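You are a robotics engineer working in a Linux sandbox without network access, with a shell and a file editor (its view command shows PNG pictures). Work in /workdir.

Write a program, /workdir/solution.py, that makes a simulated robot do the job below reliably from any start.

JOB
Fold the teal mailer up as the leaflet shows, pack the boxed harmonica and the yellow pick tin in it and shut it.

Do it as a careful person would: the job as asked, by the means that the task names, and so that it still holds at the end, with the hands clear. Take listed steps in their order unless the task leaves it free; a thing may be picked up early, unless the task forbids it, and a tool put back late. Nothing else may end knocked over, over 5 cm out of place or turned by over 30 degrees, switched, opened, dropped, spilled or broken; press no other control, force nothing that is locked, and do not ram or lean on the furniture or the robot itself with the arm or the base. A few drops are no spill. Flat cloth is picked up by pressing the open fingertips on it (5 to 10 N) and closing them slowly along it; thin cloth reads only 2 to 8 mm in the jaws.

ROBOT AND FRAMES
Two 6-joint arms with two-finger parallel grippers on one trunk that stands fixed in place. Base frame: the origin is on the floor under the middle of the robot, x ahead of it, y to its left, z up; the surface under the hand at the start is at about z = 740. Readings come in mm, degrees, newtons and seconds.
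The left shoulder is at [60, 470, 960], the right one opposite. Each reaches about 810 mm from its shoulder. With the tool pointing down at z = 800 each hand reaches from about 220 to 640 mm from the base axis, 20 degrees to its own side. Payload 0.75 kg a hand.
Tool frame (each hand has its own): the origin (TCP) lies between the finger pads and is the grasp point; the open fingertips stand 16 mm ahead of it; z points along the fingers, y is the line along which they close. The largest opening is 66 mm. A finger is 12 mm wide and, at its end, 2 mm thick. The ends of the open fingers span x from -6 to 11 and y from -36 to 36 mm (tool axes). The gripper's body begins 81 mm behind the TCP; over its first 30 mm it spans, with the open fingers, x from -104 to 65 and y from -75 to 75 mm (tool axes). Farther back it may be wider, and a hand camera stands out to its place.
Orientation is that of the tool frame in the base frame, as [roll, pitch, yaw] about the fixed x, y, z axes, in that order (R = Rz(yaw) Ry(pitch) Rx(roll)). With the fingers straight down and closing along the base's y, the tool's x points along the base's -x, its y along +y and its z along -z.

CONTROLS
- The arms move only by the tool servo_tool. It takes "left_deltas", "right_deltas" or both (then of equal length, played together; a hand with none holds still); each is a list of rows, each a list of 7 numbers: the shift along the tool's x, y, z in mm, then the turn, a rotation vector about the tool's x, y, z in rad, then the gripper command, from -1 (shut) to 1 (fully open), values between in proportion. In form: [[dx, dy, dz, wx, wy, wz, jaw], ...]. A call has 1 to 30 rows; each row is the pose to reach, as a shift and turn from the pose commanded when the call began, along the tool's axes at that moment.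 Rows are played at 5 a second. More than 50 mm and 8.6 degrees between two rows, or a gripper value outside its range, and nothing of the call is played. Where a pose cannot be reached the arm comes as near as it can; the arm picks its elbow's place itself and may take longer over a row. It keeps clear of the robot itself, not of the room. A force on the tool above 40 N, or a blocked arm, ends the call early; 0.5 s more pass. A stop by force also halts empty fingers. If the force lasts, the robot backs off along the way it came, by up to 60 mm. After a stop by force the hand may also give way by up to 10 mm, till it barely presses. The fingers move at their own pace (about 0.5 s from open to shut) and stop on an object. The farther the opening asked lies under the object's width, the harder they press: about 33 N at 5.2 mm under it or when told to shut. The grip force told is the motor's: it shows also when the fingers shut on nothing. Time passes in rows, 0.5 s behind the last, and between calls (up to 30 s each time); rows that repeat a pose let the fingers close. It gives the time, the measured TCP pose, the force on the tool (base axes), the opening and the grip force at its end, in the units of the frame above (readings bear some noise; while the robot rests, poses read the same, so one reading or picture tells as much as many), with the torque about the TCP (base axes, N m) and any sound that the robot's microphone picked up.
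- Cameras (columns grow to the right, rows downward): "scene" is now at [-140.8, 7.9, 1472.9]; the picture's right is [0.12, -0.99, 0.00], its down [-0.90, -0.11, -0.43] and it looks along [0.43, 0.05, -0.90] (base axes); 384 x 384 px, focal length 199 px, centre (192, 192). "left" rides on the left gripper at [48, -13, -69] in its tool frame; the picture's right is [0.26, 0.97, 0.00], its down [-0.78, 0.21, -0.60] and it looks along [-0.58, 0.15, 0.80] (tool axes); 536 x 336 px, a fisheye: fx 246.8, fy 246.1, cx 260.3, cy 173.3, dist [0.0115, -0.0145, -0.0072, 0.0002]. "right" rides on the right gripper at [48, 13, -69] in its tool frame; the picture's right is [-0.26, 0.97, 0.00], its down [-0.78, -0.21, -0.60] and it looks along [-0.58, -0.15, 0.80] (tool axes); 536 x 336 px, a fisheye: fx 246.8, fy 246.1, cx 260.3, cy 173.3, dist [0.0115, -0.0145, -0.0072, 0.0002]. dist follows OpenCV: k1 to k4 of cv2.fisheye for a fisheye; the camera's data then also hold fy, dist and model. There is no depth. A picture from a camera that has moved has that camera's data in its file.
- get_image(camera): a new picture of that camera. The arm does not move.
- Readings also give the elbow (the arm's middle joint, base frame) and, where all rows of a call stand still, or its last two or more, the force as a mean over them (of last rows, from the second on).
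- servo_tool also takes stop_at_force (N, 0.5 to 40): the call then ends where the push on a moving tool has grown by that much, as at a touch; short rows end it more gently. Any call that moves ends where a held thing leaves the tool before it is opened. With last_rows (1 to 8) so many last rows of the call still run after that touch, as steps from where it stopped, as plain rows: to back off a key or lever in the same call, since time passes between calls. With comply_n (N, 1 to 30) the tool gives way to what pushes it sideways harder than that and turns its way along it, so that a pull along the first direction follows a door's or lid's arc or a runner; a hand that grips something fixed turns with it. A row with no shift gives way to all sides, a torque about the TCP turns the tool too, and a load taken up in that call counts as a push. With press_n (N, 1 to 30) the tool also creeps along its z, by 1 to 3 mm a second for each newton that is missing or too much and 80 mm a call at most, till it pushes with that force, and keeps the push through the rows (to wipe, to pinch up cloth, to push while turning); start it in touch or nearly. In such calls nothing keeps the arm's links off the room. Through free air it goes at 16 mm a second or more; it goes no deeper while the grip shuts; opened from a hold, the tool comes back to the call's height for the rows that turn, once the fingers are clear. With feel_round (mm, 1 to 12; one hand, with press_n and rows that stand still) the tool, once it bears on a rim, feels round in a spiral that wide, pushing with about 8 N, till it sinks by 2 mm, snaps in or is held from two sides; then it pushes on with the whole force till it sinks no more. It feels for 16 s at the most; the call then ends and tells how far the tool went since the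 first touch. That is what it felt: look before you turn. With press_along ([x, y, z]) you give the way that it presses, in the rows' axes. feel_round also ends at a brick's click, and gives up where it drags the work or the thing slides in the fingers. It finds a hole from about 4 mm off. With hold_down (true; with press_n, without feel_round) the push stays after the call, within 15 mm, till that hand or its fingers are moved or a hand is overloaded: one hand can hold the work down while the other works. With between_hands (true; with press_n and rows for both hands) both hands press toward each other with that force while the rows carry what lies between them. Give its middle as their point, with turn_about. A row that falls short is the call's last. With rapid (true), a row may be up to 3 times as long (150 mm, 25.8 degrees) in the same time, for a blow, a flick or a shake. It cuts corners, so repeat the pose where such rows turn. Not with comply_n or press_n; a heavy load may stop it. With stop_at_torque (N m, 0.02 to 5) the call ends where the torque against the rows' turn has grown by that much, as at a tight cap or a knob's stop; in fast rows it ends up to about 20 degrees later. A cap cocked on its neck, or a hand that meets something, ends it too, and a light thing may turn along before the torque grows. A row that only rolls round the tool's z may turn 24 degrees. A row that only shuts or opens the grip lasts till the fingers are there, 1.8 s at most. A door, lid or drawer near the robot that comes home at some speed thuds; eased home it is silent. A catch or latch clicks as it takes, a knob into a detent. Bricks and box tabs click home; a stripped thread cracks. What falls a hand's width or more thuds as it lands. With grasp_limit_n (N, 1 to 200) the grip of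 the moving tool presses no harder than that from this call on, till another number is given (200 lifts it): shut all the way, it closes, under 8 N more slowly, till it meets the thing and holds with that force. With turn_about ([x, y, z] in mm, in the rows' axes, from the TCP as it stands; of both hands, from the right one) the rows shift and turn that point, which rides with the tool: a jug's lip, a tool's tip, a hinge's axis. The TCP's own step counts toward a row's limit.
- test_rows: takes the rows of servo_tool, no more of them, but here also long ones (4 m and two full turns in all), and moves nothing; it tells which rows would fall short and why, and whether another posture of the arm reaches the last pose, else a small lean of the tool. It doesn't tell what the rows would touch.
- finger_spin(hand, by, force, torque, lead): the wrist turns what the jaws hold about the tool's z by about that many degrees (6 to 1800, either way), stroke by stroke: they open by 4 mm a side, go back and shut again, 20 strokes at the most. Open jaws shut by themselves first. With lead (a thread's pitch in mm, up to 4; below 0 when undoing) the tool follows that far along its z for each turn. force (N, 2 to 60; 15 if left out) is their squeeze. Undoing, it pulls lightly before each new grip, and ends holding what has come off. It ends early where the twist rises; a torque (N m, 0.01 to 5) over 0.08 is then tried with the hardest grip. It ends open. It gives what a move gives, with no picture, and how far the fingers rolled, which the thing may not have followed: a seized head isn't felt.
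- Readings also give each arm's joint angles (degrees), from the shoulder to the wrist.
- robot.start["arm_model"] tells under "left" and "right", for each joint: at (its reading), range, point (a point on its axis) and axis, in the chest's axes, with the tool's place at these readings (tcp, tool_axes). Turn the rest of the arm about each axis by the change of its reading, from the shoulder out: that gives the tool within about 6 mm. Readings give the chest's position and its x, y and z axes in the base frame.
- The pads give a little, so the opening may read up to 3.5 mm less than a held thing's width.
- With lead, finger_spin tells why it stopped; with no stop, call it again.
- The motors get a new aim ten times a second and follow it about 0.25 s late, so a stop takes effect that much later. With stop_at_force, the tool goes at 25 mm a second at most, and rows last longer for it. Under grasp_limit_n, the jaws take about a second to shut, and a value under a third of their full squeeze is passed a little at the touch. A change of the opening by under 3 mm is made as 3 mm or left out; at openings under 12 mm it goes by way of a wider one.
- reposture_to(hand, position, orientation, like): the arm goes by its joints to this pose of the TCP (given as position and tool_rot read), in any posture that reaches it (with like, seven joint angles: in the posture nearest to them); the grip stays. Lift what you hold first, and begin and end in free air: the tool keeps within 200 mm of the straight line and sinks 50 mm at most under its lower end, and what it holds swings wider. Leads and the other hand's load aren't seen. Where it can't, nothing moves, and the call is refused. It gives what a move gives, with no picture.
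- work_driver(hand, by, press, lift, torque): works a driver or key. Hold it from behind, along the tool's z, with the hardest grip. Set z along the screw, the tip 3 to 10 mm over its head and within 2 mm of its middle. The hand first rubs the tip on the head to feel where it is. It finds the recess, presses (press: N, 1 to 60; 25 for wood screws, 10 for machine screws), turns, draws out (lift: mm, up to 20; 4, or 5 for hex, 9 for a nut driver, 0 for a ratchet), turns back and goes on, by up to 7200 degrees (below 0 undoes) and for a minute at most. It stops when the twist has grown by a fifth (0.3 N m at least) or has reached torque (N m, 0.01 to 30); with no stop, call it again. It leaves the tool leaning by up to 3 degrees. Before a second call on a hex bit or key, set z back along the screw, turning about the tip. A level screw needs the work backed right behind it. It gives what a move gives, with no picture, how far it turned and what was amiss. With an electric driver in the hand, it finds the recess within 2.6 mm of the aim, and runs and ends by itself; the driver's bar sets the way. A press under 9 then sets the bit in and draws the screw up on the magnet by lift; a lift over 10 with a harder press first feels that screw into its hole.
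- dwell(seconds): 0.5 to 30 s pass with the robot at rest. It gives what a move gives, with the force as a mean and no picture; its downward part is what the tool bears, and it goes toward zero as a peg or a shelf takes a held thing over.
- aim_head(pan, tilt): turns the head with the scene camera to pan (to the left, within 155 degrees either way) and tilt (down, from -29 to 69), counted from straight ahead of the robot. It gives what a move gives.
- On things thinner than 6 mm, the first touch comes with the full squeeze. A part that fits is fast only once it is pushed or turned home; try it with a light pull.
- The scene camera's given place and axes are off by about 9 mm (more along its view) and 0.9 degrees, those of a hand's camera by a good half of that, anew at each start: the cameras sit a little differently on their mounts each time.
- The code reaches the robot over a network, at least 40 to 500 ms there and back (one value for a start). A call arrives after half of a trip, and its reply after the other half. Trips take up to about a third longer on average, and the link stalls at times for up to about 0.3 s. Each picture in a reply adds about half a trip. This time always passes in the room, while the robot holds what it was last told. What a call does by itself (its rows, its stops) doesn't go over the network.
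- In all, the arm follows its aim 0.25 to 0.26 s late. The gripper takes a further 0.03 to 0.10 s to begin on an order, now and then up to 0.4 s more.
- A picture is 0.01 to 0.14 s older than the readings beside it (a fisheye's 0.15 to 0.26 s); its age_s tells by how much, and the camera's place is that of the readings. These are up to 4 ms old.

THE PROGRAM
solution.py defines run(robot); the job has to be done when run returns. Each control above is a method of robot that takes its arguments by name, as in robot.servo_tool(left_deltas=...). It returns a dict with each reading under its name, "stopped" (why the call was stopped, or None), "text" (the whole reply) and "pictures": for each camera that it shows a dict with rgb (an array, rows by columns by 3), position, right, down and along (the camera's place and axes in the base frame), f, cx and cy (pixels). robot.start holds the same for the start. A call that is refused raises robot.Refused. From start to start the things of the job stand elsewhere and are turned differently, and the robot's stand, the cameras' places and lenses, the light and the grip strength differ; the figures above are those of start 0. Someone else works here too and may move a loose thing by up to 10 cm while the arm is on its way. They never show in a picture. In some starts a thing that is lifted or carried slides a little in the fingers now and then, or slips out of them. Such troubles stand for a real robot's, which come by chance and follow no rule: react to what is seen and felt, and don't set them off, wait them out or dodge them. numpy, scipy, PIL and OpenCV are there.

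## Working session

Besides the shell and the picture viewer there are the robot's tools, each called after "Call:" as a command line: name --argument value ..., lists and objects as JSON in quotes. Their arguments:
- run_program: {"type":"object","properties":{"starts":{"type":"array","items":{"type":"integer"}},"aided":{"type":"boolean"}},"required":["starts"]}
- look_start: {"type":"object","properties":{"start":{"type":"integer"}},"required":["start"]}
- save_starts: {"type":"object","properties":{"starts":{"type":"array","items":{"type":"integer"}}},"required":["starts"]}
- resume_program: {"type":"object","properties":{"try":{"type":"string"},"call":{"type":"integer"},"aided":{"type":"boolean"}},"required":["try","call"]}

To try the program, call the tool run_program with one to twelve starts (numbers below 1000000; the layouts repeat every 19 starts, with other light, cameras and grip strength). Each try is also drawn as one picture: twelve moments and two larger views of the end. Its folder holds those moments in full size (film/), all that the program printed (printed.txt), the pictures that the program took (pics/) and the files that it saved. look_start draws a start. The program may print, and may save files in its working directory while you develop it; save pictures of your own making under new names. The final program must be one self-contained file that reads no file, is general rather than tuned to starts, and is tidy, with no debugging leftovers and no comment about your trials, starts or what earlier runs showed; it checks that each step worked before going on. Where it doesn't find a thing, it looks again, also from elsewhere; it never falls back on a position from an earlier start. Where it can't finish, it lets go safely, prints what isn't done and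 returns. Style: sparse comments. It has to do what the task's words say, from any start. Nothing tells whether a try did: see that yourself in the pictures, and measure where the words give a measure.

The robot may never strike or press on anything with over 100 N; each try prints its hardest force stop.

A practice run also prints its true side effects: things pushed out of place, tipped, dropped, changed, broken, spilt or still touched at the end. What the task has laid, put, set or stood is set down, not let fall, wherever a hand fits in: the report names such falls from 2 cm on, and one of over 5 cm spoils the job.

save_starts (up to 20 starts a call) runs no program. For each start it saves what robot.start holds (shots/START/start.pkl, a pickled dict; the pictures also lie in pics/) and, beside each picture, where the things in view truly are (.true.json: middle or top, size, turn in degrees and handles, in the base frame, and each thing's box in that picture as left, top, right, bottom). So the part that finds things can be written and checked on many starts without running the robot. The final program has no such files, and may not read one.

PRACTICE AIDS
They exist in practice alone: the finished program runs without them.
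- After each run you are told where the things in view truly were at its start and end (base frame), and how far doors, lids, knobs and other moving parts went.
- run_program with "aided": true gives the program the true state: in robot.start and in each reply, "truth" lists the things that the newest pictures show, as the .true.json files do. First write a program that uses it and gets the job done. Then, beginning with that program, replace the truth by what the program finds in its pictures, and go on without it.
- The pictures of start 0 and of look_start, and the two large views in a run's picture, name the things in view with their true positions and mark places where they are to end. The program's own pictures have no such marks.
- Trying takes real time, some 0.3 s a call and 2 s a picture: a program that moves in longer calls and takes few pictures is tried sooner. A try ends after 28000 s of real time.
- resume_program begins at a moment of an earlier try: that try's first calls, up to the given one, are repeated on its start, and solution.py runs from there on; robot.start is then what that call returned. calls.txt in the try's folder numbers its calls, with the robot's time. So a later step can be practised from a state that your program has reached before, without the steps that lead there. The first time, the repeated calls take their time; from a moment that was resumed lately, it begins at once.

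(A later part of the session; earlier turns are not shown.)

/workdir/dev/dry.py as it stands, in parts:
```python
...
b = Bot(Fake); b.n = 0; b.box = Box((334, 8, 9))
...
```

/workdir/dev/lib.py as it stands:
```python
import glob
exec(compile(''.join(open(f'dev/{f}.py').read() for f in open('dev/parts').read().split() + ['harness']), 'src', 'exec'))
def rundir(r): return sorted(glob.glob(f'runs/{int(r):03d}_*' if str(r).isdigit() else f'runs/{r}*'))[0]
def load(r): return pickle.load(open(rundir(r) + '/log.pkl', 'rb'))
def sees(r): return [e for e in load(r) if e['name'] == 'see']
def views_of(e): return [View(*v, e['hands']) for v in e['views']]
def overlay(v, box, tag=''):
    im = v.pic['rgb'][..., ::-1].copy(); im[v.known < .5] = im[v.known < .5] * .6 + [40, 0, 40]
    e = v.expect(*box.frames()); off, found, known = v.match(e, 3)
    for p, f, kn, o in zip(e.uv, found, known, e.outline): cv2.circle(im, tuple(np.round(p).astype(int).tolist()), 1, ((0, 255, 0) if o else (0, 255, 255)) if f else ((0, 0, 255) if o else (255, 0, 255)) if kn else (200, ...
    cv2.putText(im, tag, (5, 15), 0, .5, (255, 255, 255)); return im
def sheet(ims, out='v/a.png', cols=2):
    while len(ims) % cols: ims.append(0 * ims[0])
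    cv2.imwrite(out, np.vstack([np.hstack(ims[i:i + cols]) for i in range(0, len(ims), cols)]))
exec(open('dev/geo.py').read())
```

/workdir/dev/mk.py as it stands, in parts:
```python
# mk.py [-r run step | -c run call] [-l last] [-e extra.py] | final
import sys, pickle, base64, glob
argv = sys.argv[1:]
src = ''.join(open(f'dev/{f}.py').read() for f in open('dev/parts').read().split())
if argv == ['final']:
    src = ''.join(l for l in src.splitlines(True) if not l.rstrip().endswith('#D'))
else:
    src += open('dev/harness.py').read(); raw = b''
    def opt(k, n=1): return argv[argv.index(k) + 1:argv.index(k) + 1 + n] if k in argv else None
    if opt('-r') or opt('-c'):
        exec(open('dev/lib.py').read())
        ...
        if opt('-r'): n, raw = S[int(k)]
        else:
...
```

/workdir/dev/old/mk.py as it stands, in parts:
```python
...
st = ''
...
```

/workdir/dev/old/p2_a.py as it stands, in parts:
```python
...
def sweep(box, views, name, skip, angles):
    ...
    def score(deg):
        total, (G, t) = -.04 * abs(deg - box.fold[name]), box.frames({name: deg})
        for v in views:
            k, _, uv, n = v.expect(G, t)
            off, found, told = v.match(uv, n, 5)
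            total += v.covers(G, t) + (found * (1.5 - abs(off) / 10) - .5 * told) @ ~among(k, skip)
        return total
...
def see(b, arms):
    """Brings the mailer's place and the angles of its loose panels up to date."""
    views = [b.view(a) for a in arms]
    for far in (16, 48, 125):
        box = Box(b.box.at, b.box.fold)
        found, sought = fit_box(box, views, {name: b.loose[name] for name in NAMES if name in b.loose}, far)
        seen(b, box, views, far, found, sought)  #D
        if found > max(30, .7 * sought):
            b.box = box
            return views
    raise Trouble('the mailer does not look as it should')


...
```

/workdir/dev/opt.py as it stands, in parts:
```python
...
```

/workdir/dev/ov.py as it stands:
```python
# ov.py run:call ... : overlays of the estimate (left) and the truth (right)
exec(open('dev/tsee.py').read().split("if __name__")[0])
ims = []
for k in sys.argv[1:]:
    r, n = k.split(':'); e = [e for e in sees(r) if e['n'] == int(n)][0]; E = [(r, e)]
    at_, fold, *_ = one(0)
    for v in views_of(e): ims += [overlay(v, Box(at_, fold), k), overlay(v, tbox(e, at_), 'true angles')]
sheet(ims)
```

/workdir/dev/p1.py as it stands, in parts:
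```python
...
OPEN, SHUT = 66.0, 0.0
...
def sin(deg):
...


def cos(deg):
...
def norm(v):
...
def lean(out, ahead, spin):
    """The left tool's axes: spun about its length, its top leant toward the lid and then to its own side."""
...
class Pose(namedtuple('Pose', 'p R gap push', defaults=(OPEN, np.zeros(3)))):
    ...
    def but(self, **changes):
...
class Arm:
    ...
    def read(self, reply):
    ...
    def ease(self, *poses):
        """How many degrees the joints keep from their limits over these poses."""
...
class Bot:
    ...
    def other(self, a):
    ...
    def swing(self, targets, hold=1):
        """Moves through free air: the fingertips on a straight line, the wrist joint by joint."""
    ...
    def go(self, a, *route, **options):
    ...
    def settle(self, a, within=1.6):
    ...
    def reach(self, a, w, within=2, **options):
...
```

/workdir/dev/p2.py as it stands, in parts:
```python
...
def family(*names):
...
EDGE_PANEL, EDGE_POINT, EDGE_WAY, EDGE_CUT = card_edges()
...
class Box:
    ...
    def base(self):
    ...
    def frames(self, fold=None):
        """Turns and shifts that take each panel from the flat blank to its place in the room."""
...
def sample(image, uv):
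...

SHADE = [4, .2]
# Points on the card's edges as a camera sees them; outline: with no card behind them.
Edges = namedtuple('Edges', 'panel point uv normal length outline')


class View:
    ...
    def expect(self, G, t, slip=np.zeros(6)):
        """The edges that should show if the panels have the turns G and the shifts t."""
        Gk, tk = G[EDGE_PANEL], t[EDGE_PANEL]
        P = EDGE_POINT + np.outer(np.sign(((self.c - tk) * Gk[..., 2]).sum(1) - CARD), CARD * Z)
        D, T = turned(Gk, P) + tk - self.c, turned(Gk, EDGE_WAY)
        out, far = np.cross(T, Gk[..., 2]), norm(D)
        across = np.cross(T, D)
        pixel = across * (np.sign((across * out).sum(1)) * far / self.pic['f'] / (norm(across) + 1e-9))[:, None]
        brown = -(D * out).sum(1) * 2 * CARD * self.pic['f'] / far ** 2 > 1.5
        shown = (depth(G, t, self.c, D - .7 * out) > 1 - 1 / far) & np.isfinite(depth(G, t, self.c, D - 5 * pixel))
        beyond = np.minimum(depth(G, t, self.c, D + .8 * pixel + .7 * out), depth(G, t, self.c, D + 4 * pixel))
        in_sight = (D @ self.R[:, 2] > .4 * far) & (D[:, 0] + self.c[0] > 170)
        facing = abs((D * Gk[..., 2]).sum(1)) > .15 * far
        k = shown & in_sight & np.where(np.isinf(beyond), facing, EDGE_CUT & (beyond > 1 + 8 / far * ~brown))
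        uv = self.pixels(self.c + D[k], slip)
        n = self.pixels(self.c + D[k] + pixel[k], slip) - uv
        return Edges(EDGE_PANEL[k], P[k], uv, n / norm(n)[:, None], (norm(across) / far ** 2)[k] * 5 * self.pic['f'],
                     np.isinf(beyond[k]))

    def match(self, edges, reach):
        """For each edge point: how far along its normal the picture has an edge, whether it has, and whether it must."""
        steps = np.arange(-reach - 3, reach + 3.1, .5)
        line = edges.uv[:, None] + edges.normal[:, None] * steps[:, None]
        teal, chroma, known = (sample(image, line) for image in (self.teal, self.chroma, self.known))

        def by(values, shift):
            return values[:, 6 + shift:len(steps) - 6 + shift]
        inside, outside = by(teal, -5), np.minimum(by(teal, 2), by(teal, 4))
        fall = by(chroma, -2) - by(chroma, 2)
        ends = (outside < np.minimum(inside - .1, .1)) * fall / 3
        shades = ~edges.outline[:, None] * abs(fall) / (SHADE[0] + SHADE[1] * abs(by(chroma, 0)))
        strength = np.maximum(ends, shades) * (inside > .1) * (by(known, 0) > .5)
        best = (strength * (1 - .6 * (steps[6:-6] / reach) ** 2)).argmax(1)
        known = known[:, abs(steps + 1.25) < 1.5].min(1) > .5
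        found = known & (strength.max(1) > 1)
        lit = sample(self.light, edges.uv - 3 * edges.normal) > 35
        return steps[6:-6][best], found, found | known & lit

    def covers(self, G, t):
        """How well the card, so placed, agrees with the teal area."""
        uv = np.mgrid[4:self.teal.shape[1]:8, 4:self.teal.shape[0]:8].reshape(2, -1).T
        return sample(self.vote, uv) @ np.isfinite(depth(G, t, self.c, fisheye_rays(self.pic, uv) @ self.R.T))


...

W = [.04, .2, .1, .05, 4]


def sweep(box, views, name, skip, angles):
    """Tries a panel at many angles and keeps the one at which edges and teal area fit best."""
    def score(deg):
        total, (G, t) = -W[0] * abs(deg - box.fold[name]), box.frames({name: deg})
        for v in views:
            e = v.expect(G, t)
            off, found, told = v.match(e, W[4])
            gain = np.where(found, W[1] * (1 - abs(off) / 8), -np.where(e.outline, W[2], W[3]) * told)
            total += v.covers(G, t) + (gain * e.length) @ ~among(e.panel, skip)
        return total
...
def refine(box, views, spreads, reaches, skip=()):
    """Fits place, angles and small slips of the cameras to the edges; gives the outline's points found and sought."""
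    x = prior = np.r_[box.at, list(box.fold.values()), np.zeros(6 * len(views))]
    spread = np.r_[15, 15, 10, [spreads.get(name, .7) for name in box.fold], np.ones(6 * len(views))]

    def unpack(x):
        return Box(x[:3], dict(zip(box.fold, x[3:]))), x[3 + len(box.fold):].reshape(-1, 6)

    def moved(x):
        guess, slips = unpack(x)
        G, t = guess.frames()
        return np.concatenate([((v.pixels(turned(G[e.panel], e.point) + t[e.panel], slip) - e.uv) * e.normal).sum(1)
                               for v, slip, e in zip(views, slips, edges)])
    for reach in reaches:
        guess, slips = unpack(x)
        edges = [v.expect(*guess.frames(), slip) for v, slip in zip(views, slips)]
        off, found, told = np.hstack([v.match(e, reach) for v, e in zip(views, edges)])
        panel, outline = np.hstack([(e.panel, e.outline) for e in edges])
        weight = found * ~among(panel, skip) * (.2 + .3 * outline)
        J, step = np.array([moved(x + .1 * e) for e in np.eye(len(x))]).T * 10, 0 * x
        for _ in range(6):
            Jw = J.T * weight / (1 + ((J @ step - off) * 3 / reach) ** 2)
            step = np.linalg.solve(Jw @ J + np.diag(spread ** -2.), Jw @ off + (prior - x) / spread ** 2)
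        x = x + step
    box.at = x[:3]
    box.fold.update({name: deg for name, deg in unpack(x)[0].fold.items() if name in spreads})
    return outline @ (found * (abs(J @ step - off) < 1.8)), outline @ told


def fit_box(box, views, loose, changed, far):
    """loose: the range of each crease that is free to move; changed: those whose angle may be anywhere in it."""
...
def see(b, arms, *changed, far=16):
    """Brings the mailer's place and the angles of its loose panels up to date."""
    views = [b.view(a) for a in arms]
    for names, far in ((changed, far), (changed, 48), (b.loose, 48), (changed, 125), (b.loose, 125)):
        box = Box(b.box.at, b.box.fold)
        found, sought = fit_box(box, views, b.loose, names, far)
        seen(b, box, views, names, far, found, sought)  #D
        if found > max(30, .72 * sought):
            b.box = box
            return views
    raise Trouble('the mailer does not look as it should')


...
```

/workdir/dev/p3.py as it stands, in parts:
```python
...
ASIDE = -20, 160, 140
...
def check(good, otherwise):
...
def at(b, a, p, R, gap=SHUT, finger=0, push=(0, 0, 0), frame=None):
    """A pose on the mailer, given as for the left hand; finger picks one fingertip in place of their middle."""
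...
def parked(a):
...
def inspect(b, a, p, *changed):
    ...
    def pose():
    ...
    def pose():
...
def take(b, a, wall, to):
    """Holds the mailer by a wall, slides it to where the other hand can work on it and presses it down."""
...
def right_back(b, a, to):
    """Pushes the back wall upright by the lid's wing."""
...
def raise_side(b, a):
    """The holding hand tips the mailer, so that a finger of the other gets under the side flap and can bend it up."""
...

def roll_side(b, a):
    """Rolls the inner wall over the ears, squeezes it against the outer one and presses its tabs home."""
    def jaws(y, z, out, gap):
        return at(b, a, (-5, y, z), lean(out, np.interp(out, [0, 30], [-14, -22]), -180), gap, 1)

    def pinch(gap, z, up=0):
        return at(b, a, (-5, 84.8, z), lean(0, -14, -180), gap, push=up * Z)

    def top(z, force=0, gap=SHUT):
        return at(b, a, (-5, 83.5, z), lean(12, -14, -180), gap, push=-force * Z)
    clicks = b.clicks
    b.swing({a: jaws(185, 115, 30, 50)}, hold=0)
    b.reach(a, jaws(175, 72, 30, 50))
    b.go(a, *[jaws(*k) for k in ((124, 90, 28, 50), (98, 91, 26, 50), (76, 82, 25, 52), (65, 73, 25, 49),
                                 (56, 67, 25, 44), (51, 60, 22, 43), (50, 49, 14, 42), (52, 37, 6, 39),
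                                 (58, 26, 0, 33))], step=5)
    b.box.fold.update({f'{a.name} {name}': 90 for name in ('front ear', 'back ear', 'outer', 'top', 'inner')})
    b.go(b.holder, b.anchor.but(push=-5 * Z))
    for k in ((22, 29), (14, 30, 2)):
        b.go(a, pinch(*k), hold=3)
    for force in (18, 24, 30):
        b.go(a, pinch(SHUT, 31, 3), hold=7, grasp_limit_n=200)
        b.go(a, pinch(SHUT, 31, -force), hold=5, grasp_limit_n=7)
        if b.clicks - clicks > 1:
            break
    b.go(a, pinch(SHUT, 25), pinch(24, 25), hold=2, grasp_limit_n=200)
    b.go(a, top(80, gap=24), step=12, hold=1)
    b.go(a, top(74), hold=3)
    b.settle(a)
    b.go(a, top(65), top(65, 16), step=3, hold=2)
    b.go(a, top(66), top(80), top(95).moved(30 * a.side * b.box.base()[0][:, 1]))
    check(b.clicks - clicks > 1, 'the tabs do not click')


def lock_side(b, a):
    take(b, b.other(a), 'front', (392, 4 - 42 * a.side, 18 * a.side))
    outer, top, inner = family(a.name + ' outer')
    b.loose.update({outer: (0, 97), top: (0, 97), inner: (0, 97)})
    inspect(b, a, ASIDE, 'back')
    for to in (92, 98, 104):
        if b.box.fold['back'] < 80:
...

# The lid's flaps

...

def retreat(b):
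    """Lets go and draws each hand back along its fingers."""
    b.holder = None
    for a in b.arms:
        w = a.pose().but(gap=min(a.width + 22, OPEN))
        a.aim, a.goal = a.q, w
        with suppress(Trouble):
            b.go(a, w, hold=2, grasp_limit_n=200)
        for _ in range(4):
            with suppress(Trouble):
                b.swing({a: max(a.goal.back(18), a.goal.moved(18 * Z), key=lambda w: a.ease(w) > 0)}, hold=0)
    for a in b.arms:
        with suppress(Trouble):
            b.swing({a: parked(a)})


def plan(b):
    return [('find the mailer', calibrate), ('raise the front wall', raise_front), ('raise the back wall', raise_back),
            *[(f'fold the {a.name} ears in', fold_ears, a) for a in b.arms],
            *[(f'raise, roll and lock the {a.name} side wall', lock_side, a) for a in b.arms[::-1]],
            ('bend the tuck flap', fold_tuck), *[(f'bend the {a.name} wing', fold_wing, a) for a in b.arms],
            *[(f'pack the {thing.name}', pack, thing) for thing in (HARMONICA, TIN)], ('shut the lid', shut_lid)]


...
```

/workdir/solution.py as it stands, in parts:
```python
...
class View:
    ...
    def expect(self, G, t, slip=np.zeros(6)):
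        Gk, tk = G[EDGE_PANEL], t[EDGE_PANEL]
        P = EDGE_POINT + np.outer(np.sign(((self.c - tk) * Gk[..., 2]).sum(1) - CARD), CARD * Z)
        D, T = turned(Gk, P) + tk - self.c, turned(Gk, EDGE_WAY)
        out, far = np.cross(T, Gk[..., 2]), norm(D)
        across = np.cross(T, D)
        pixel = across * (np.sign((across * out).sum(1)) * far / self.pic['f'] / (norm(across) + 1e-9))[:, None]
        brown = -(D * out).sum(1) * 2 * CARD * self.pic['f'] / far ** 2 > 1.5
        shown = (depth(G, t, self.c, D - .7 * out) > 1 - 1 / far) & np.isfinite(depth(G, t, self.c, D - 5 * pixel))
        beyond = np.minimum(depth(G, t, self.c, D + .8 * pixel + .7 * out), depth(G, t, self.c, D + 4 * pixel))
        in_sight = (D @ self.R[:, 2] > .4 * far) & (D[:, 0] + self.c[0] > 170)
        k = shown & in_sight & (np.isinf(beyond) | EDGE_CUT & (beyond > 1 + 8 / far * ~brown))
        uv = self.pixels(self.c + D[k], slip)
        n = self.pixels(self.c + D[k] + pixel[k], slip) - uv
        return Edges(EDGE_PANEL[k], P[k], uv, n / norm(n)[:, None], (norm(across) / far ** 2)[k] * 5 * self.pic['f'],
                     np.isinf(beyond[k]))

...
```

```bash
cd /workdir && python3 - <<'EOF'
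s = open('dev/p2.py').read()
s = s.replace("""        facing = abs((D * Gk[..., 2]).sum(1)) > .15 * far
        k = shown & in_sight & np.where(np.isinf(beyond), facing, EDGE_CUT & (beyond > 1 + 8 / far * ~brown))
""", """        k = shown & in_sight & (np.isinf(beyond) | EDGE_CUT & (beyond > 1 + 8 / far * ~brown))
""")
s = s.replace("""                     np.isinf(beyond[k]))
""", """                     np.isinf(beyond[k]), (abs((D * Gk[..., 2]).sum(1)) > .15 * far)[k])
""")
s = s.replace("""SHADE = [4, .2]
# Points on the card's edges as a camera sees them; outline: with no card behind them.
Edges = namedtuple('Edges', 'panel point uv normal length outline')
""", """# Points on the card's edges as a camera sees them; outline: with no card behind them; facing: not seen edge-on.
Edges = namedtuple('Edges', 'panel point uv normal length outline facing')
""")
s = s.replace("(SHADE[0] + SHADE[1] * abs(by(chroma, 0)))", "(4 + .2 * abs(by(chroma, 0)))")
s = s.replace("found, found | known & lit", "found, found | known & lit & (edges.facing | ~edges.outline)")
s = s.replace("""W = [.04, .2, .1, .05, 4]


""", "")
s = s.replace("-W[0] * abs", "-.04 * abs").replace("v.match(e, W[4])", "v.match(e, 4)").replace("W[1] * (1 - abs(off) / 8), -np.where(e.outline, W[2], W[3])", ".2 * (1 - abs(off) / 8), -np.where(e.outline, .1, .05)")
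s = s.replace("found > max(30, .72 * sought)", "found > max(30, .7 * sought)")
open('dev/p2.py', 'w').write(s)

s = open('dev/p3.py').read()
old = s[s.index("def roll_side(b, a):"):s.index("# The lid's flaps")]
new = '''def roll_side(b, a):
    """Rolls the inner wall over the ears, squeezes it against the outer one and drags its tabs home."""
    def jaws(y, z, out, gap):
        return at(b, a, (-5, y, z), lean(out, np.interp(out, [0, 30], [-14, -22]), -180), gap, 1)

    def pinch(gap, z, up=0):
        return at(b, a, (-5, 84.8, z), lean(0, -14, -180), gap, push=up * Z)
    walls, clicks = family(a.name + ' outer'), b.clicks
    if sum(b.box.fold[name] for name in walls[1:]) < 45:
        way_in = (185, 115, 30, 50), (175, 72, 30, 50), (124, 90, 28, 50), (98, 91, 26, 50), (76, 82, 25, 52), \\
            (65, 73, 25, 49)
    else:
        way_in = (125, 130, 45, OPEN), (106, 86, 45, OPEN), (73, 87, 45, OPEN), (46, 92, 45, OPEN)
    b.swing({a: jaws(*way_in[0])}, hold=0)
    b.reach(a, jaws(*way_in[1]))
    # This is how the walls spring back if the tabs do not take.
    b.box.fold.update(zip(walls, (54, 45, 50)))
    b.go(a, *[jaws(*k) for k in (*way_in[2:], (56, 67, 25, 44), (51, 60, 22, 43), (50, 49, 14, 42), (52, 37, 6, 39),
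                                 (58, 26, 0, 33))], step=5)
    b.go(b.holder, b.anchor.but(push=-5 * Z))
    for k in ((22, 29), (14, 30, 2)):
        b.go(a, pinch(*k), hold=3)
    for force in (18, 22, 26, 28, 28, 28):
        b.go(a, pinch(SHUT, 31, 3), hold=7, grasp_limit_n=200)
        b.go(a, pinch(SHUT, 31, -force), hold=5, grasp_limit_n=7)
        if b.clicks - clicks > 1:
            b.box.fold.update(dict.fromkeys(walls, 90))
            break
    b.go(a, pinch(SHUT, 25), pinch(24, 25), hold=2, grasp_limit_n=200)
    b.go(a, pinch(24, 80), step=12, hold=1)
    check(b.clicks - clicks > 1, 'the tabs do not click')


def press_top(b, a):
    def top(z, force=0):
        return at(b, a, (-5, 83.5, z), lean(12, -14, -180), push=-force * Z)
    b.swing({a: top(80)}, hold=0)
    b.go(a, top(74), hold=3)
    b.settle(a)
    b.go(a, top(65), top(65, 16), step=3, hold=2)
    b.go(a, top(66), top(80), top(95).moved(30 * a.side * b.box.base()[0][:, 1]))


def lock_side(b, a):
    take(b, b.other(a), 'front', (392, 4 - 42 * a.side, 18 * a.side))
    outer = a.name + ' outer'
    b.loose.update(dict.fromkeys(family(outer), (0, 97)))
    if b.box.fold[outer] < 35:
        inspect(b, a, ASIDE, 'back')
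        raise_side(b, a)
    if b.box.fold[outer] < 80:
        inspect(b, a, ASIDE, outer, 'back')
        check(b.box.fold[outer] > 35, 'the side wall does not stay up')
        # A back wall that leans out lifts its ear into the way of the wall top.
        for least, to in ((85, 94), (82, 100)):
            if b.box.fold['back'] < least:
                right_back(b, a, to)
                inspect(b, a, ASIDE, 'back')
        roll_side(b, a)
    press_top(b, a)
    for name in (*family(outer), a.name + ' front ear', a.name + ' back ear'):
        b.loose.pop(name, None)
        b.box.fold[name] = 90
    b.loose.update(front=(84, 96), back=(81, 96))
    b.box.fold['back'] = 89
    inspect(b, a, ASIDE)


'''
s = s.replace(old, new)
old = s[s.index("def retreat(b):"):s.index("def plan(b):")]
new = '''def retreat(b):
    """Lets go, draws each hand back along its fingers and lifts it."""
    b.holder = None
    for a in b.arms:
        w = a.pose().but(gap=min(a.width + 22, OPEN))
        a.aim, a.goal = a.q, w
        with suppress(Trouble):
            b.go(a, w, hold=2, grasp_limit_n=200)
        for back, up in ((18, 0), (16, 6), (8, 20), (0, 25)):
            w = a.goal.back(back).moved(up * Z)
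            with suppress(Trouble):
                b.swing({a: w if a.ease(w) > 0 else a.goal.moved(18 * Z)}, hold=0)
    for a in b.arms:
        with suppress(Trouble):
            b.swing({a: parked(a)})


'''
s = s.replace(old, new)
open('dev/p3.py', 'w').write(s)
EOF
python3 dev/tsee.py 055_start3 | grep -v -E "[LR](fe|be|w)'"; python3 dev/dry.py '
FING=False; LIM=6
import itertools
_rs = roll_side
def roll_side(b, a):
    _rs(b, a)
    print("REROLL"); b.box.fold.update(zip(family(a.name+" outer"), (54,45,50))); inspect(b, a, ASIDE); _rs(b, a)
_fe = fold_ears
def fold_ears(b, a): _fe(b, a); b.box.fold["back"] = 70 
steps(5,6)'
```

```text
055_start3 464 2 275/304 0,0,0 {'tuck': (89, 51, 90)}
055_start3 509 2 257/286 0,0,-1 {'tuck': (89, 52, 90)}
055_start3 598 2 261/292 0,0,-1 {'tuck': (89, 51, 90)}
19 of 63 time 0.3
== 5 raise, roll and lock the right side wall
106 raise_side:1169 r 3 {'r:mount/BASKET': 20}
107 raise_side:1170 r 5 {'r:mount/BASKET': 25}
127 roll_side:1207 r 6 {'r:rail/omount': -1}
REROLL
128 roll_side:7 r 21 {'r:rail/omount': 3}
138 roll_side:1207 r 6 {'r:rail/omount': -1}
139 press_top:1214 r 4 {'r:rail/omount': 3}
== 6 raise, roll and lock the left side wall
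152 take:963 r 18 {'r:rail/right wing': -14}
173 roll_side:1207 l 6 {'l:rail/omount': -1}
REROLL
174 roll_side:7 l 21 {'l:rail/omount': 3}
184 roll_side:1207 l 6 {'l:rail/omount': -1}
185 press_top:1214 l 4 {'l:rail/omount': 3}
```

```bash
cd /workdir && python3 - <<'EOF'
s = open('dev/p3.py').read()
s = s.replace('''def roll_side(b, a):
''', '''def over_side(b, a, z, gap=SHUT, force=0):
    return at(b, a, (-5, 83.5, z), lean(12, -14, -180), gap, push=-force * Z)


def roll_side(b, a):
''')
s = s.replace("b.go(a, pinch(24, 80), step=12, hold=1)", "b.go(a, over_side(b, a, 80, 24), step=12, hold=1)")
old = s[s.index("def press_top(b, a):"):s.index("def lock_side(b, a):")]
s = s.replace(old, '''def press_top(b, a):
    b.swing({a: over_side(b, a, 80)}, hold=0)
    b.go(a, over_side(b, a, 74), hold=3)
    b.settle(a)
    b.go(a, over_side(b, a, 65), over_side(b, a, 65, force=16), step=3, hold=2)
    b.go(a, over_side(b, a, 66), over_side(b, a, 80), over_side(b, a, 95).moved(30 * a.side * b.box.base()[0][:, 1]))


''')
open('dev/p3.py', 'w').write(s)
EOF
python3 dev/dry.py '
FING=False; LIM=8
_rb = right_back
def right_back(b, a, to): print("RB", b.box.fold["back"], b.box.fold["right outer"]); _rb(b, a, to)
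_fe = fold_ears
def fold_ears(b, a): _fe(b, a); b.box.fold["back"] = 70 
steps(5,5)'; python3 dev/mk.py
```

```text
== 5 raise, roll and lock the right side wall
106 raise_side:1169 r 3 {'r:mount/BASKET': 20}
107 raise_side:1170 r 5 {'r:mount/BASKET': 25}
RB 70 46
127 roll_side:1211 r 6 {'r:rail/omount': 12}
128 press_top:1216 r 1 {'r:rail/omount': 13}
129 press_top:1217 r 4 {'r:rail/omount': 14}
130 press_top:1219 r 9 {'r:rail/omount': 14}
131 press_top:1220 r 7 {'r:rail/omount': 15}
```

Call:
run_program --starts '[14,10,8,1]' --aided true

```text
start 14: the program ran to its end; ended at 1159 s after 524 calls; force stops 0; side effects: none; picture: runs/058_start14/film.png
truly, at the start (base frame, mm): teal mailer middle [242.0, -2.0, 741.0], turned -90.0 degrees; boxed harmonica middle [359.0, 405.0, 750.0], turned -111.0 degrees; teal mailer inside top [246.0, -2.0, 743.0], turned -90.0 degrees; yellow pick tin middle [285.0, -280.0, 748.0], turned -90.0 degrees; teal mailer right back ear middle [325.0, -110.0, 741.0], turned to 0.0 degrees (shut 90.0, open 0.0); teal mailer right lid wing middle [409.0, -101.0, 741.0], turned to 0.0 degrees (shut 90.0, open 0.0); teal mailer back wall middle [327.0, -1.0, 741.0], turned to -0.0 degrees (shut 90.0, open 0.0); teal mailer right outer wall middle [243.0, -121.0, 741.0], turned to -0.0 degrees (shut 90.0, open 0.0); teal mailer lid middle [409.0, -1.0, 741.0], turned to -0.0 degrees (shut 90.0, open 0.0); teal mailer right wall top middle [243.0, -154.0, 741.0], turned to 0.0 degrees (shut 90.0, open 0.0); teal mailer right inner wall middle [243.0, -188.0, 741.0], turned to 0.0 degrees (shut 90.0, open 0.0); teal mailer tuck flap middle [488.0, -1.0, 741.0], turned to -0.0 degrees (shut 90.0, open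 0.0); teal mailer right front ear middle [160.0, -110.0, 741.0], turned to -0.0 degrees (shut 90.0, open 0.0); teal mailer left back ear middle [325.0, 107.0, 741.0], turned to 0.0 degrees (shut 90.0, open 0.0); teal mailer left lid wing middle [409.0, 98.0, 741.0], turned to 0.0 degrees (shut 90.0, open 0.0); teal mailer front wall middle [159.0, -2.0, 741.0], turned to 0.0 degrees (shut 90.0, open 0.0)
truly, at the end (base frame, mm): teal mailer right wall top middle [261.0, -106.0, 802.0], turned to 92.5 degrees (shut 90.0, open 0.0); teal mailer right outer wall middle [259.0, -109.0, 772.0], turned to 89.6 degrees (shut 90.0, open 0.0); teal mailer right lid wing middle [267.0, -98.0, 778.0], turned to 94.8 degrees (shut 90.0, open 0.0); teal mailer right inner wall middle [263.0, -103.0, 772.0], turned to 86.8 degrees (shut 90.0, open 0.0); orange t-shirt middle [506.0, -435.0, 776.0], its own corners (two of the hem, then the upper outer ends) [[510.0, -514.0, 745.0], [502.0, -442.0, 745.0], [604.0, -386.0, 745.0], [429.0, -490.0, 745.0]], the middle of its top edge [529.0, -351.0, 749.0], 20% lying open; teal mailer left wall top middle [345.0, 42.0, 803.0], turned to 86.7 degrees (shut 90.0, open 0.0); teal mailer back wall middle [349.0, -58.0, 772.0], turned to 91.2 degrees (shut 90.0, open 0.0); teal mailer lid middle [303.0, -32.0, 800.0], turned to 91.3 degrees (shut 90.0, open 0.0); shirt basket middle [515.0, -438.0, 785.0], turned 0.0 degrees; teal mailer left outer wall middle [347.0, 45.0, 772.0], turned to 89.6 degrees (shut 90.0, open 0.0); teal mailer left inner wall middle [343.0, 39.0, 773.0], turned to 92.6 degrees (shut 90.0, open 0.0); teal mailer front wall middle [256.0, -5.0, 772.0], turned to 89.2 degrees (shut 90.0, open 0.0); mailer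 leaflet middle [683.0, 118.0, 873.0], turned -81.0 degrees
truly, parts that move: teal mailer right back ear turns from 90 (shut) to 0 (open) degrees: 0 at the start, -22.3 to 142.1 on the way, 89.5 at the end; teal mailer right lid wing turns from 90 (shut) to 0 (open) degrees: 0 at the start, 0 to 161.5 on the way, 94.8 at the end; teal mailer back wall turns from 90 (shut) to 0 (open) degrees: -0 at the start, -0 to 145.9 on the way, 91.2 at the end; teal mailer right outer wall turns from 90 (shut) to 0 (open) degrees: -0 at the start, -0.6 to 90.5 on the way, 89.6 at the end; teal mailer lid turns from 90 (shut) to 0 (open) degrees: -0 at the start, -19.9 to 91.4 on the way, 91.3 at the end; teal mailer right wall top turns from 90 (shut) to 0 (open) degrees: 0 at the start, 0 to 93.6 on the way, 92.5 at the end; teal mailer right inner wall turns from 90 (shut) to 0 (open) degrees: 0 at the start, -0.1 to 110.8 on the way, 86.8 at the end; teal mailer tuck flap turns from 90 (shut) to 0 (open) degrees: -0 at the start, -0 to 118.8 on the way, 88.2 at the end
Trying to raise, roll and lock the right side wall: the side wall does not stay up
 at call 232
END

start 10: the program ran to its end; ended at 1130 s after 501 calls; force stops 1, the hardest at 40 N; side effects: none; picture: runs/058_start10/film.png
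truly, at the start (base frame, mm): teal mailer middle [326.0, 67.0, 741.0], turned -118.0 degrees; boxed harmonica middle [436.0, 355.0, 750.0], turned -21.0 degrees; teal mailer inside top [330.0, 66.0, 743.0], turned -118.0 degrees; yellow pick tin middle [335.0, -280.0, 748.0], turned -90.0 degrees; teal mailer right back ear middle [347.0, -67.0, 741.0], turned to 0.0 degrees (shut 90.0, open 0.0); teal mailer right outer wall middle [270.0, -37.0, 741.0], turned to -0.0 degrees (shut 90.0, open 0.0); teal mailer right lid wing middle [426.0, -99.0, 741.0], turned to 0.0 degrees (shut 90.0, open 0.0); teal mailer right wall top middle [254.0, -67.0, 741.0], turned to 0.0 degrees (shut 90.0, open 0.0); teal mailer right inner wall middle [238.0, -96.0, 741.0], turned to 0.0 degrees (shut 90.0, open 0.0); teal mailer back wall middle [400.0, 28.0, 741.0], turned to -0.0 degrees (shut 90.0, open 0.0); teal mailer lid middle [473.0, -11.0, 741.0], turned to -0.0 degrees (shut 90.0, open 0.0); teal mailer right front ear middle [202.0, 11.0, 741.0], turned to -0.0 degrees (shut 90.0, open 0.0); teal mailer tuck flap middle [542.0, -49.0, 741.0], turned to -0.0 degrees (shut 90.0, open 0.0); teal mailer front wall middle [252.0, 107.0, 741.0], turned to 0.0 degrees (shut 90.0, open 0.0); teal mailer left front ear middle [305.0, 202.0, 741.0], turned to -0.0 degrees (shut 90.0, open 0.0); teal mailer left outer wall middle [382.0, 172.0, 741.0], turned to -0.0 degrees (shut 90.0, open 0.0)
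truly, at the end (base frame, mm): teal mailer right wall top middle [260.0, -107.0, 802.0], turned to 92.2 degrees (shut 90.0, open 0.0); teal mailer right outer wall middle [258.0, -110.0, 772.0], turned to 89.6 degrees (shut 90.0, open 0.0); teal mailer right lid wing middle [266.0, -99.0, 778.0], turned to 95.7 degrees (shut 90.0, open 0.0); teal mailer right inner wall middle [261.0, -104.0, 772.0], turned to 87.1 degrees (shut 90.0, open 0.0); teal mailer left wall top middle [343.0, 41.0, 802.0], turned to 92.9 degrees (shut 90.0, open 0.0); teal mailer back wall middle [347.0, -59.0, 772.0], turned to 91.2 degrees (shut 90.0, open 0.0); teal mailer lid middle [302.0, -33.0, 800.0], turned to 91.3 degrees (shut 90.0, open 0.0); teal mailer left outer wall middle [345.0, 44.0, 772.0], turned to 89.6 degrees (shut 90.0, open 0.0); teal mailer left inner wall middle [341.0, 38.0, 772.0], turned to 86.5 degrees (shut 90.0, open 0.0); orange t-shirt middle [556.0, -435.0, 776.0], its own corners (two of the hem, then the upper outer ends) [[560.0, -514.0, 745.0], [552.0, -442.0, 745.0], [654.0, -386.0, 745.0], [479.0, -490.0, 745.0]], the middle of its top edge [578.0, -351.0, 749.0], 20% lying open; shirt basket middle [565.0, -438.0, 785.0], turned 0.0 degrees; teal mailer front wall middle [254.0, -6.0, 772.0], turned to 89.2 degrees (shut 90.0, open 0.0)
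truly, parts that move: teal mailer right back ear turns from 90 (shut) to 0 (open) degrees: 0 at the start, -32.3 to 149.9 on the way, 89.5 at the end; teal mailer right outer wall turns from 90 (shut) to 0 (open) degrees: -0 at the start, -0 to 90.5 on the way, 89.6 at the end; teal mailer right lid wing turns from 90 (shut) to 0 (open) degrees: 0 at the start, -1 to 162.9 on the way, 95.7 at the end; teal mailer right wall top turns from 90 (shut) to 0 (open) degrees: 0 at the start, 0 to 95.9 on the way, 92.2 at the end; teal mailer right inner wall turns from 90 (shut) to 0 (open) degrees: 0 at the start, 0 to 110.9 on the way, 87.1 at the end; teal mailer back wall turns from 90 (shut) to 0 (open) degrees: -0 at the start, -0 to 145.9 on the way, 91.2 at the end; teal mailer lid turns from 90 (shut) to 0 (open) degrees: -0 at the start, -20.2 to 91.3 on the way, 91.3 at the end; teal mailer right front ear turns from 90 (shut) to 0 (open) degrees: -0 at the start, -31.7 to 152.5 on the way, 89.5 at the end
Trying to raise the back wall: stopped in row 6 (right hand): the force on the tool passed its limit at 40 N (the readings are from after the stop); the commanded pose is now the measured one
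 at call 99
END

start 8: the program ran to its end; ended at 876 s after 403 calls; force stops 0; side effects: none; picture: runs/058_start8/film.png
truly, at the start (base frame, mm): teal mailer middle [265.0, -22.0, 741.0], turned -115.0 degrees; boxed harmonica middle [449.0, 383.0, 750.0], turned 116.0 degrees; teal mailer inside top [269.0, -24.0, 743.0], turned -115.0 degrees; yellow pick tin middle [335.0, -280.0, 748.0], turned -90.0 degrees; teal mailer left inner wall middle [344.0, 146.0, 741.0], turned to 0.0 degrees (shut 90.0, open 0.0); teal mailer left wall top middle [330.0, 116.0, 741.0], turned to 0.0 degrees (shut 90.0, open 0.0); teal mailer right back ear middle [294.0, -155.0, 741.0], turned to 0.0 degrees (shut 90.0, open 0.0); teal mailer left outer wall middle [315.0, 86.0, 741.0], turned to -0.0 degrees (shut 90.0, open 0.0); teal mailer right lid wing middle [374.0, -183.0, 741.0], turned to 0.0 degrees (shut 90.0, open 0.0); teal mailer left front ear middle [236.0, 111.0, 741.0], turned to -0.0 degrees (shut 90.0, open 0.0); teal mailer back wall middle [341.0, -58.0, 741.0], turned to -0.0 degrees (shut 90.0, open 0.0); teal mailer right outer wall middle [215.0, -130.0, 741.0], turned to -0.0 degrees (shut 90.0, open 0.0); teal mailer lid middle [416.0, -93.0, 741.0], turned to -0.0 degrees (shut 90.0, open 0.0); teal mailer left back ear middle [386.0, 41.0, 741.0], turned to 0.0 degrees (shut 90.0, open 0.0); teal mailer right wall top middle [200.0, -161.0, 741.0], turned to 0.0 degrees (shut 90.0, open 0.0); teal mailer right inner wall middle [186.0, -191.0, 741.0], turned to 0.0 degrees (shut 90.0, open 0.0)
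truly, at the end (base frame, mm): teal mailer middle [384.0, -42.0, 741.0], turned -73.0 degrees; boxed harmonica middle [449.0, 383.0, 750.0], turned 116.0 degrees; teal mailer inside top [388.0, -40.0, 743.0], turned -73.0 degrees; yellow pick tin middle [335.0, -280.0, 748.0], turned -90.0 degrees; teal mailer right lid wing middle [466.0, -120.0, 855.0], turned to 0.2 degrees (shut 90.0, open 0.0); teal mailer left lid wing middle [407.0, 70.0, 855.0], turned to 0.0 degrees (shut 90.0, open 0.0); teal mailer right wall top middle [410.0, -123.0, 802.0], turned to 92.0 degrees (shut 90.0, open 0.0); teal mailer right outer wall middle [411.0, -126.0, 772.0], turned to 89.5 degrees (shut 90.0, open 0.0); teal mailer right inner wall middle [408.0, -119.0, 772.0], turned to 87.4 degrees (shut 90.0, open 0.0); teal mailer tuck flap middle [437.0, -25.0, 933.0], turned to -0.0 degrees (shut 90.0, open 0.0); teal mailer left wall top middle [359.0, 40.0, 802.0], turned to 93.8 degrees (shut 90.0, open 0.0); teal mailer front wall middle [333.0, -58.0, 772.0], turned to 90.3 degrees (shut 90.0, open 0.0); teal mailer lid middle [436.0, -25.0, 854.0], turned to -0.1 degrees (shut 90.0, open 0.0); teal mailer left outer wall middle [358.0, 43.0, 772.0], turned to 89.6 degrees (shut 90.0, open 0.0); teal mailer left inner wall middle [360.0, 36.0, 772.0], turned to 85.5 degrees (shut 90.0, open 0.0); orange t-shirt middle [556.0, -435.0, 776.0], its own corners (two of the hem, then the upper outer ends) [[560.0, -514.0, 745.0], [552.0, -442.0, 745.0], [654.0, -386.0, 745.0], [479.0, -490.0, 745.0]], the middle of its top edge [578.0, -351.0, 749.0], 20% lying open
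truly, parts that move: teal mailer left inner wall turns from 90 (shut) to 0 (open) degrees: 0 at the start, -0.1 to 107.8 on the way, 85.5 at the end; teal mailer left wall top turns from 90 (shut) to 0 (open) degrees: 0 at the start, -0.1 to 99.5 on the way, 93.8 at the end; teal mailer right back ear turns from 90 (shut) to 0 (open) degrees: 0 at the start, -29.5 to 155.2 on the way, 89.5 at the end; teal mailer left outer wall turns from 90 (shut) to 0 (open) degrees: -0 at the start, -0 to 90.4 on the way, 89.6 at the end; teal mailer right lid wing turns from 90 (shut) to 0 (open) degrees: 0 at the start, 0 to 0.2 on the way, 0.2 at the end; teal mailer left front ear turns from 90 (shut) to 0 (open) degrees: -0 at the start, -32.3 to 149.8 on the way, 89.5 at the end; teal mailer back wall turns from 90 (shut) to 0 (open) degrees: -0 at the start, -0 to 145 on the way, 89.4 at the end; teal mailer right outer wall turns from 90 (shut) to 0 (open) degrees: -0 at the start, -0 to 90.5 on the way, 89.5 at the end
Trying to raise the front wall: the front wall does not stay up
 at call 79
Trying to raise, roll and lock the left side wall: the mailer does not look as it should
 at call 284
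Trying to raise, roll and lock the left side wall: the mailer does not look as it should
 at call 346
Trying to raise, roll and lock the left side wall: the mailer does not look as it should
 at call 361
Trying to raise, roll and lock the left side wall: the mailer does not look as it should
 at call 376
Trying to raise, roll and lock the left side wall: the mailer does not look as it should
 at call 391
GAVE UP 6

start 1: the program ran to its end; ended at 958 s after 450 calls; force stops 0; side effects: none; picture: runs/058_start1/film.png
truly, at the start (base frame, mm): teal mailer middle [297.0, -37.0, 741.0], turned -82.0 degrees; boxed harmonica middle [413.0, 382.0, 750.0], turned 81.0 degrees; teal mailer inside top [301.0, -36.0, 743.0], turned -82.0 degrees; yellow pick tin middle [335.0, -280.0, 748.0], turned -90.0 degrees; teal mailer right wall top middle [319.0, -188.0, 741.0], turned to 0.0 degrees (shut 90.0, open 0.0); teal mailer right inner wall middle [324.0, -221.0, 741.0], turned to 0.0 degrees (shut 90.0, open 0.0); teal mailer right back ear middle [395.0, -132.0, 741.0], turned to 0.0 degrees (shut 90.0, open 0.0); teal mailer right outer wall middle [314.0, -154.0, 741.0], turned to -0.0 degrees (shut 90.0, open 0.0); teal mailer right lid wing middle [477.0, -111.0, 741.0], turned to 0.0 degrees (shut 90.0, open 0.0); teal mailer right front ear middle [231.0, -156.0, 741.0], turned to -0.0 degrees (shut 90.0, open 0.0); teal mailer back wall middle [381.0, -25.0, 741.0], turned to -0.0 degrees (shut 90.0, open 0.0); teal mailer left inner wall middle [271.0, 148.0, 741.0], turned to 0.0 degrees (shut 90.0, open 0.0); teal mailer left wall top middle [276.0, 115.0, 741.0], turned to 0.0 degrees (shut 90.0, open 0.0); teal mailer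 left outer wall middle [280.0, 81.0, 741.0], turned to -0.0 degrees (shut 90.0, open 0.0); teal mailer left back ear middle [364.0, 82.0, 741.0], turned to 0.0 degrees (shut 90.0, open 0.0); teal mailer lid middle [462.0, -13.0, 741.0], turned to -0.0 degrees (shut 90.0, open 0.0)
truly, at the end (base frame, mm): teal mailer middle [391.0, -40.0, 741.0], turned -73.0 degrees; boxed harmonica middle [413.0, 382.0, 750.0], turned 81.0 degrees; teal mailer inside top [395.0, -39.0, 743.0], turned -73.0 degrees; yellow pick tin middle [335.0, -280.0, 748.0], turned -90.0 degrees; teal mailer right lid wing middle [472.0, -119.0, 855.0], turned to 1.3 degrees (shut 90.0, open 0.0); teal mailer right wall top middle [417.0, -122.0, 803.0], turned to 88.7 degrees (shut 90.0, open 0.0); teal mailer left lid wing middle [413.0, 71.0, 855.0], turned to 0.0 degrees (shut 90.0, open 0.0); teal mailer right outer wall middle [418.0, -125.0, 772.0], turned to 89.5 degrees (shut 90.0, open 0.0); teal mailer right inner wall middle [415.0, -118.0, 773.0], turned to 90.7 degrees (shut 90.0, open 0.0); teal mailer tuck flap middle [443.0, -24.0, 933.0], turned to 0.0 degrees (shut 90.0, open 0.0); teal mailer left wall top middle [365.0, 41.0, 802.0], turned to 93.7 degrees (shut 90.0, open 0.0); teal mailer front wall middle [340.0, -56.0, 772.0], turned to 89.8 degrees (shut 90.0, open 0.0); teal mailer lid middle [443.0, -24.0, 854.0], turned to 0.1 degrees (shut 90.0, open 0.0); teal mailer left outer wall middle [364.0, 44.0, 772.0], turned to 89.6 degrees (shut 90.0, open 0.0); teal mailer left inner wall middle [367.0, 37.0, 772.0], turned to 85.6 degrees (shut 90.0, open 0.0); orange t-shirt middle [556.0, -435.0, 776.0], its own corners (two of the hem, then the upper outer ends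) [[560.0, -514.0, 745.0], [552.0, -442.0, 745.0], [654.0, -386.0, 745.0], [479.0, -490.0, 745.0]], the middle of its top edge [578.0, -351.0, 749.0], 20% lying open
truly, parts that move: teal mailer right wall top turns from 90 (shut) to 0 (open) degrees: 0 at the start, 0 to 90.6 on the way, 88.7 at the end; teal mailer right inner wall turns from 90 (shut) to 0 (open) degrees: 0 at the start, -0.1 to 111.3 on the way, 90.7 at the end; teal mailer right back ear turns from 90 (shut) to 0 (open) degrees: 0 at the start, -22.8 to 142 on the way, 89.5 at the end; teal mailer right outer wall turns from 90 (shut) to 0 (open) degrees: -0 at the start, -0 to 90.5 on the way, 89.5 at the end; teal mailer right lid wing turns from 90 (shut) to 0 (open) degrees: 0 at the start, 0 to 1.7 on the way, 1.3 at the end; teal mailer right front ear turns from 90 (shut) to 0 (open) degrees: -0 at the start, -28 to 157.6 on the way, 89.5 at the end; teal mailer back wall turns from 90 (shut) to 0 (open) degrees: -0 at the start, -0 to 146.1 on the way, 89.6 at the end; teal mailer left inner wall turns from 90 (shut) to 0 (open) degrees: 0 at the start, 0 to 110.8 on the way, 85.6 at the end
Trying to raise, roll and lock the left side wall: the mailer does not look as it should
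 at call 292
Trying to raise, roll and lock the left side wall: the mailer does not look as it should
 at call 331
Trying to raise, roll and lock the left side wall: the mailer does not look as it should
 at call 367
Trying to raise, roll and lock the left side wall: the mailer does not look as it should
 at call 402
Trying to raise, roll and lock the left side wall: the mailer does not look as it should
 at call 438
GAVE UP 6
```

```bash
cd /workdir; grep -n -B8 -m1 'TROUBLE the mailer' runs/058_start1/trace.txt | cut -c1-200; grep -n -B8 -m1 'TROUBLE the mailer' runs/058_start8/trace.txt | cut -c1-200; python3 dev/ov.py 058_start1:292 058_start8:284
```

```text
328-290 press_top:1220 l7:-4,112,92 e1,-1,-3 w0.0 Li=86
329-291 lock_side:1245 l17:-21,160,138 e-1,0,-2 w66.0
330-292 lock_side:1245 pic left
331-   # see 1 far16 104/161 388,-34,18 jump -4,5,1 err 1,2,0
332-   # see 1 far48 104/161 388,-34,19 jump -4,5,1 err 1,2,1
333-   # see 1 far48 104/161 388,-34,19 jump -4,5,1 err 1,2,1 *F=90(90) *B=89(89)
334-   # see 1 far125 104/161 388,-34,19 jump -4,5,1 err 1,2,1
335-   # see 1 far125 104/161 388,-34,19 jump -4,5,1 err 1,2,1 *F=90(90) *B=89(89)
336:   # TROUBLE the mailer does not look as it should
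326-   # see 2 far16 330/414 387,46,-18 jump 1,6,1 err 11,9,1
327-283 hover:899 r19:-56,-56,96 e-2,1,-2 w33.8
328-284 hover:900 pic right
329-   # see 1 far0 34/55 385,41,-19 jump -2,-5,-1 err 9,4,0
330-   # see 1 far48 47/81 397,39,-20 jump 10,-7,-2 err 21,2,-1 B=93(88)
331-   # see 1 far48 33/56 385,41,-18 jump -2,-5,-1 err 9,4,1 *F=88(90) *Lfe=89(87) *B=88(88) *Lbe=81(81)
332-   # see 1 far125 44/70 397,42,-22 jump 10,-4,-5 err 21,5,-3
333-   # see 1 far125 32/68 388,40,-17 jump 1,-6,1 err 12,3,2 *F=89(90) *Lfe=87(87) *B=94(88) *Lbe=81(81)
334:   # TROUBLE the mailer does not look as it should
```

View /workdir/v/a.png

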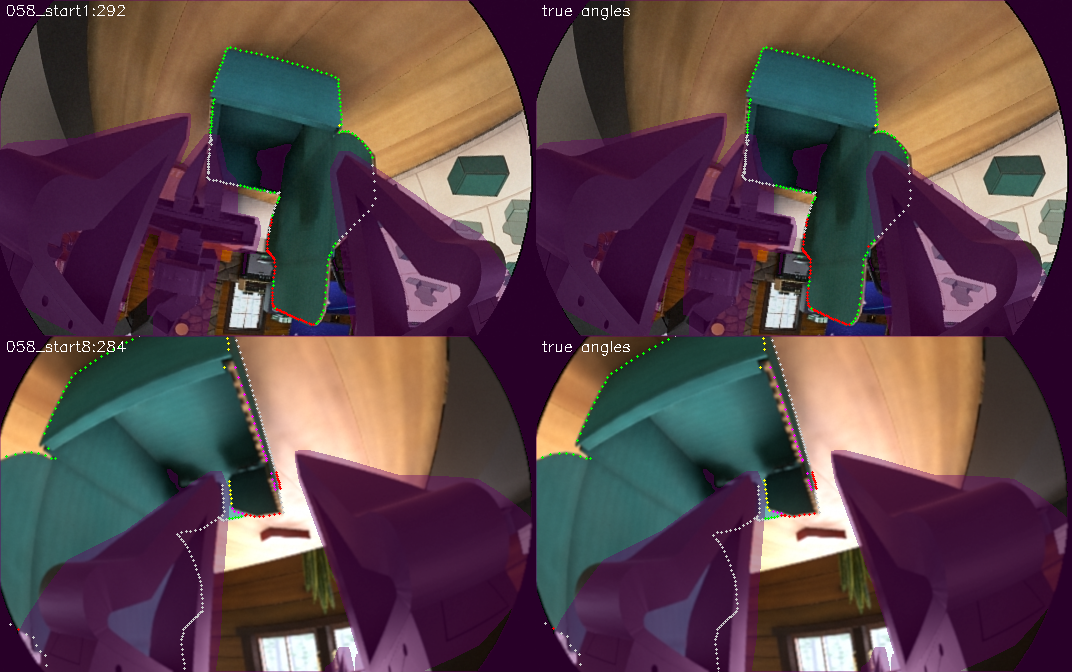

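```bash
cd /workdir && python3 - <<'EOF'
s = open('dev/p2.py').read()
s = s.replace('''    def covers(self, G, t):
''', '''    def denies(self, edges):
        """Points of the outline that have no teal inside or only teal outside."""
        line = edges.uv[:, None] + edges.normal[:, None] * np.array([-9, -7, -5, -3, 3, 5, 7])[:, None]
        teal, known = sample(self.teal, line), sample(self.known * (self.light > 30), line) > .5
        bare = (teal[:, :4].max(1) < .04) & known[:, :4].all(1) & edges.facing
        return edges.outline & (bare | (teal[:, 4:].min(1) > .08) & known[:, 4:].all(1))

    def covers(self, G, t):
''')
s = s.replace("""    return outline @ (found * (abs(J @ step - off) < 1.8)), outline @ told
""", """    denied = sum(v.denies(v.expect(*box.frames(), slip)).sum() for v, slip in zip(views, unpack(x)[1]))
    return outline @ (found * (abs(J @ step - off) < 1.8)), outline @ told, denied
""")
open('dev/p2.py', 'w').write(s)
EOF
cat > dev/tacc.py <<'EOF'
exec(open('dev/lib.py').read())
from multiprocessing import Pool
E = [(r, e) for r in sys.argv[1:] for e in sees(r) if e['first'] and 'box' in e['T']]
def one(i):
    r, e = E[i]; V = views_of(e); rng = np.random.default_rng(i); out = []
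    ref = copy.deepcopy(e['prior']); k = fit_box(ref, V, e['loose'], e['names'], e['far']); out.append((i, 0, 0, *k))
    for j in range(2):
        box = copy.deepcopy(e['prior']); m = rng.choice([15, 25, 40, 70]); t = rng.uniform(0, 360)
        box.at = box.at + [m * cos(t), m * sin(t), rng.uniform(-.3, .3) * m]
        k = fit_box(box, V, e['loose'], e['names'], e['far']); out.append((i, 1, norm((box.at - ref.at) * [1, 1, 1.5]), *k))
    return out
cv2.setNumThreads(1)
R = np.array(sum(Pool(2).map(one, range(len(E))), []))
pickle.dump((R, [(r, e['n'], len(e['views'])) for r, e in E]), open('v/acc.pkl', 'wb'))
EOF
time python3 dev/tacc.py 058_start14 058_start10 058_start8 058_start1/ 055_start3 2>&1 | tail -3; ls -d runs/058*
```

```text
  File "<string>", line 5, in sees
  File "<string>", line 4, in load
NotADirectoryError: [Errno 20] Not a directory: 'runs/058_start1/calls.txt/log.pkl'
runs/058_start1
runs/058_start10
runs/058_start14
runs/058_start8
real	0m0.818s
user	0m0.804s
sys	0m0.216s
```

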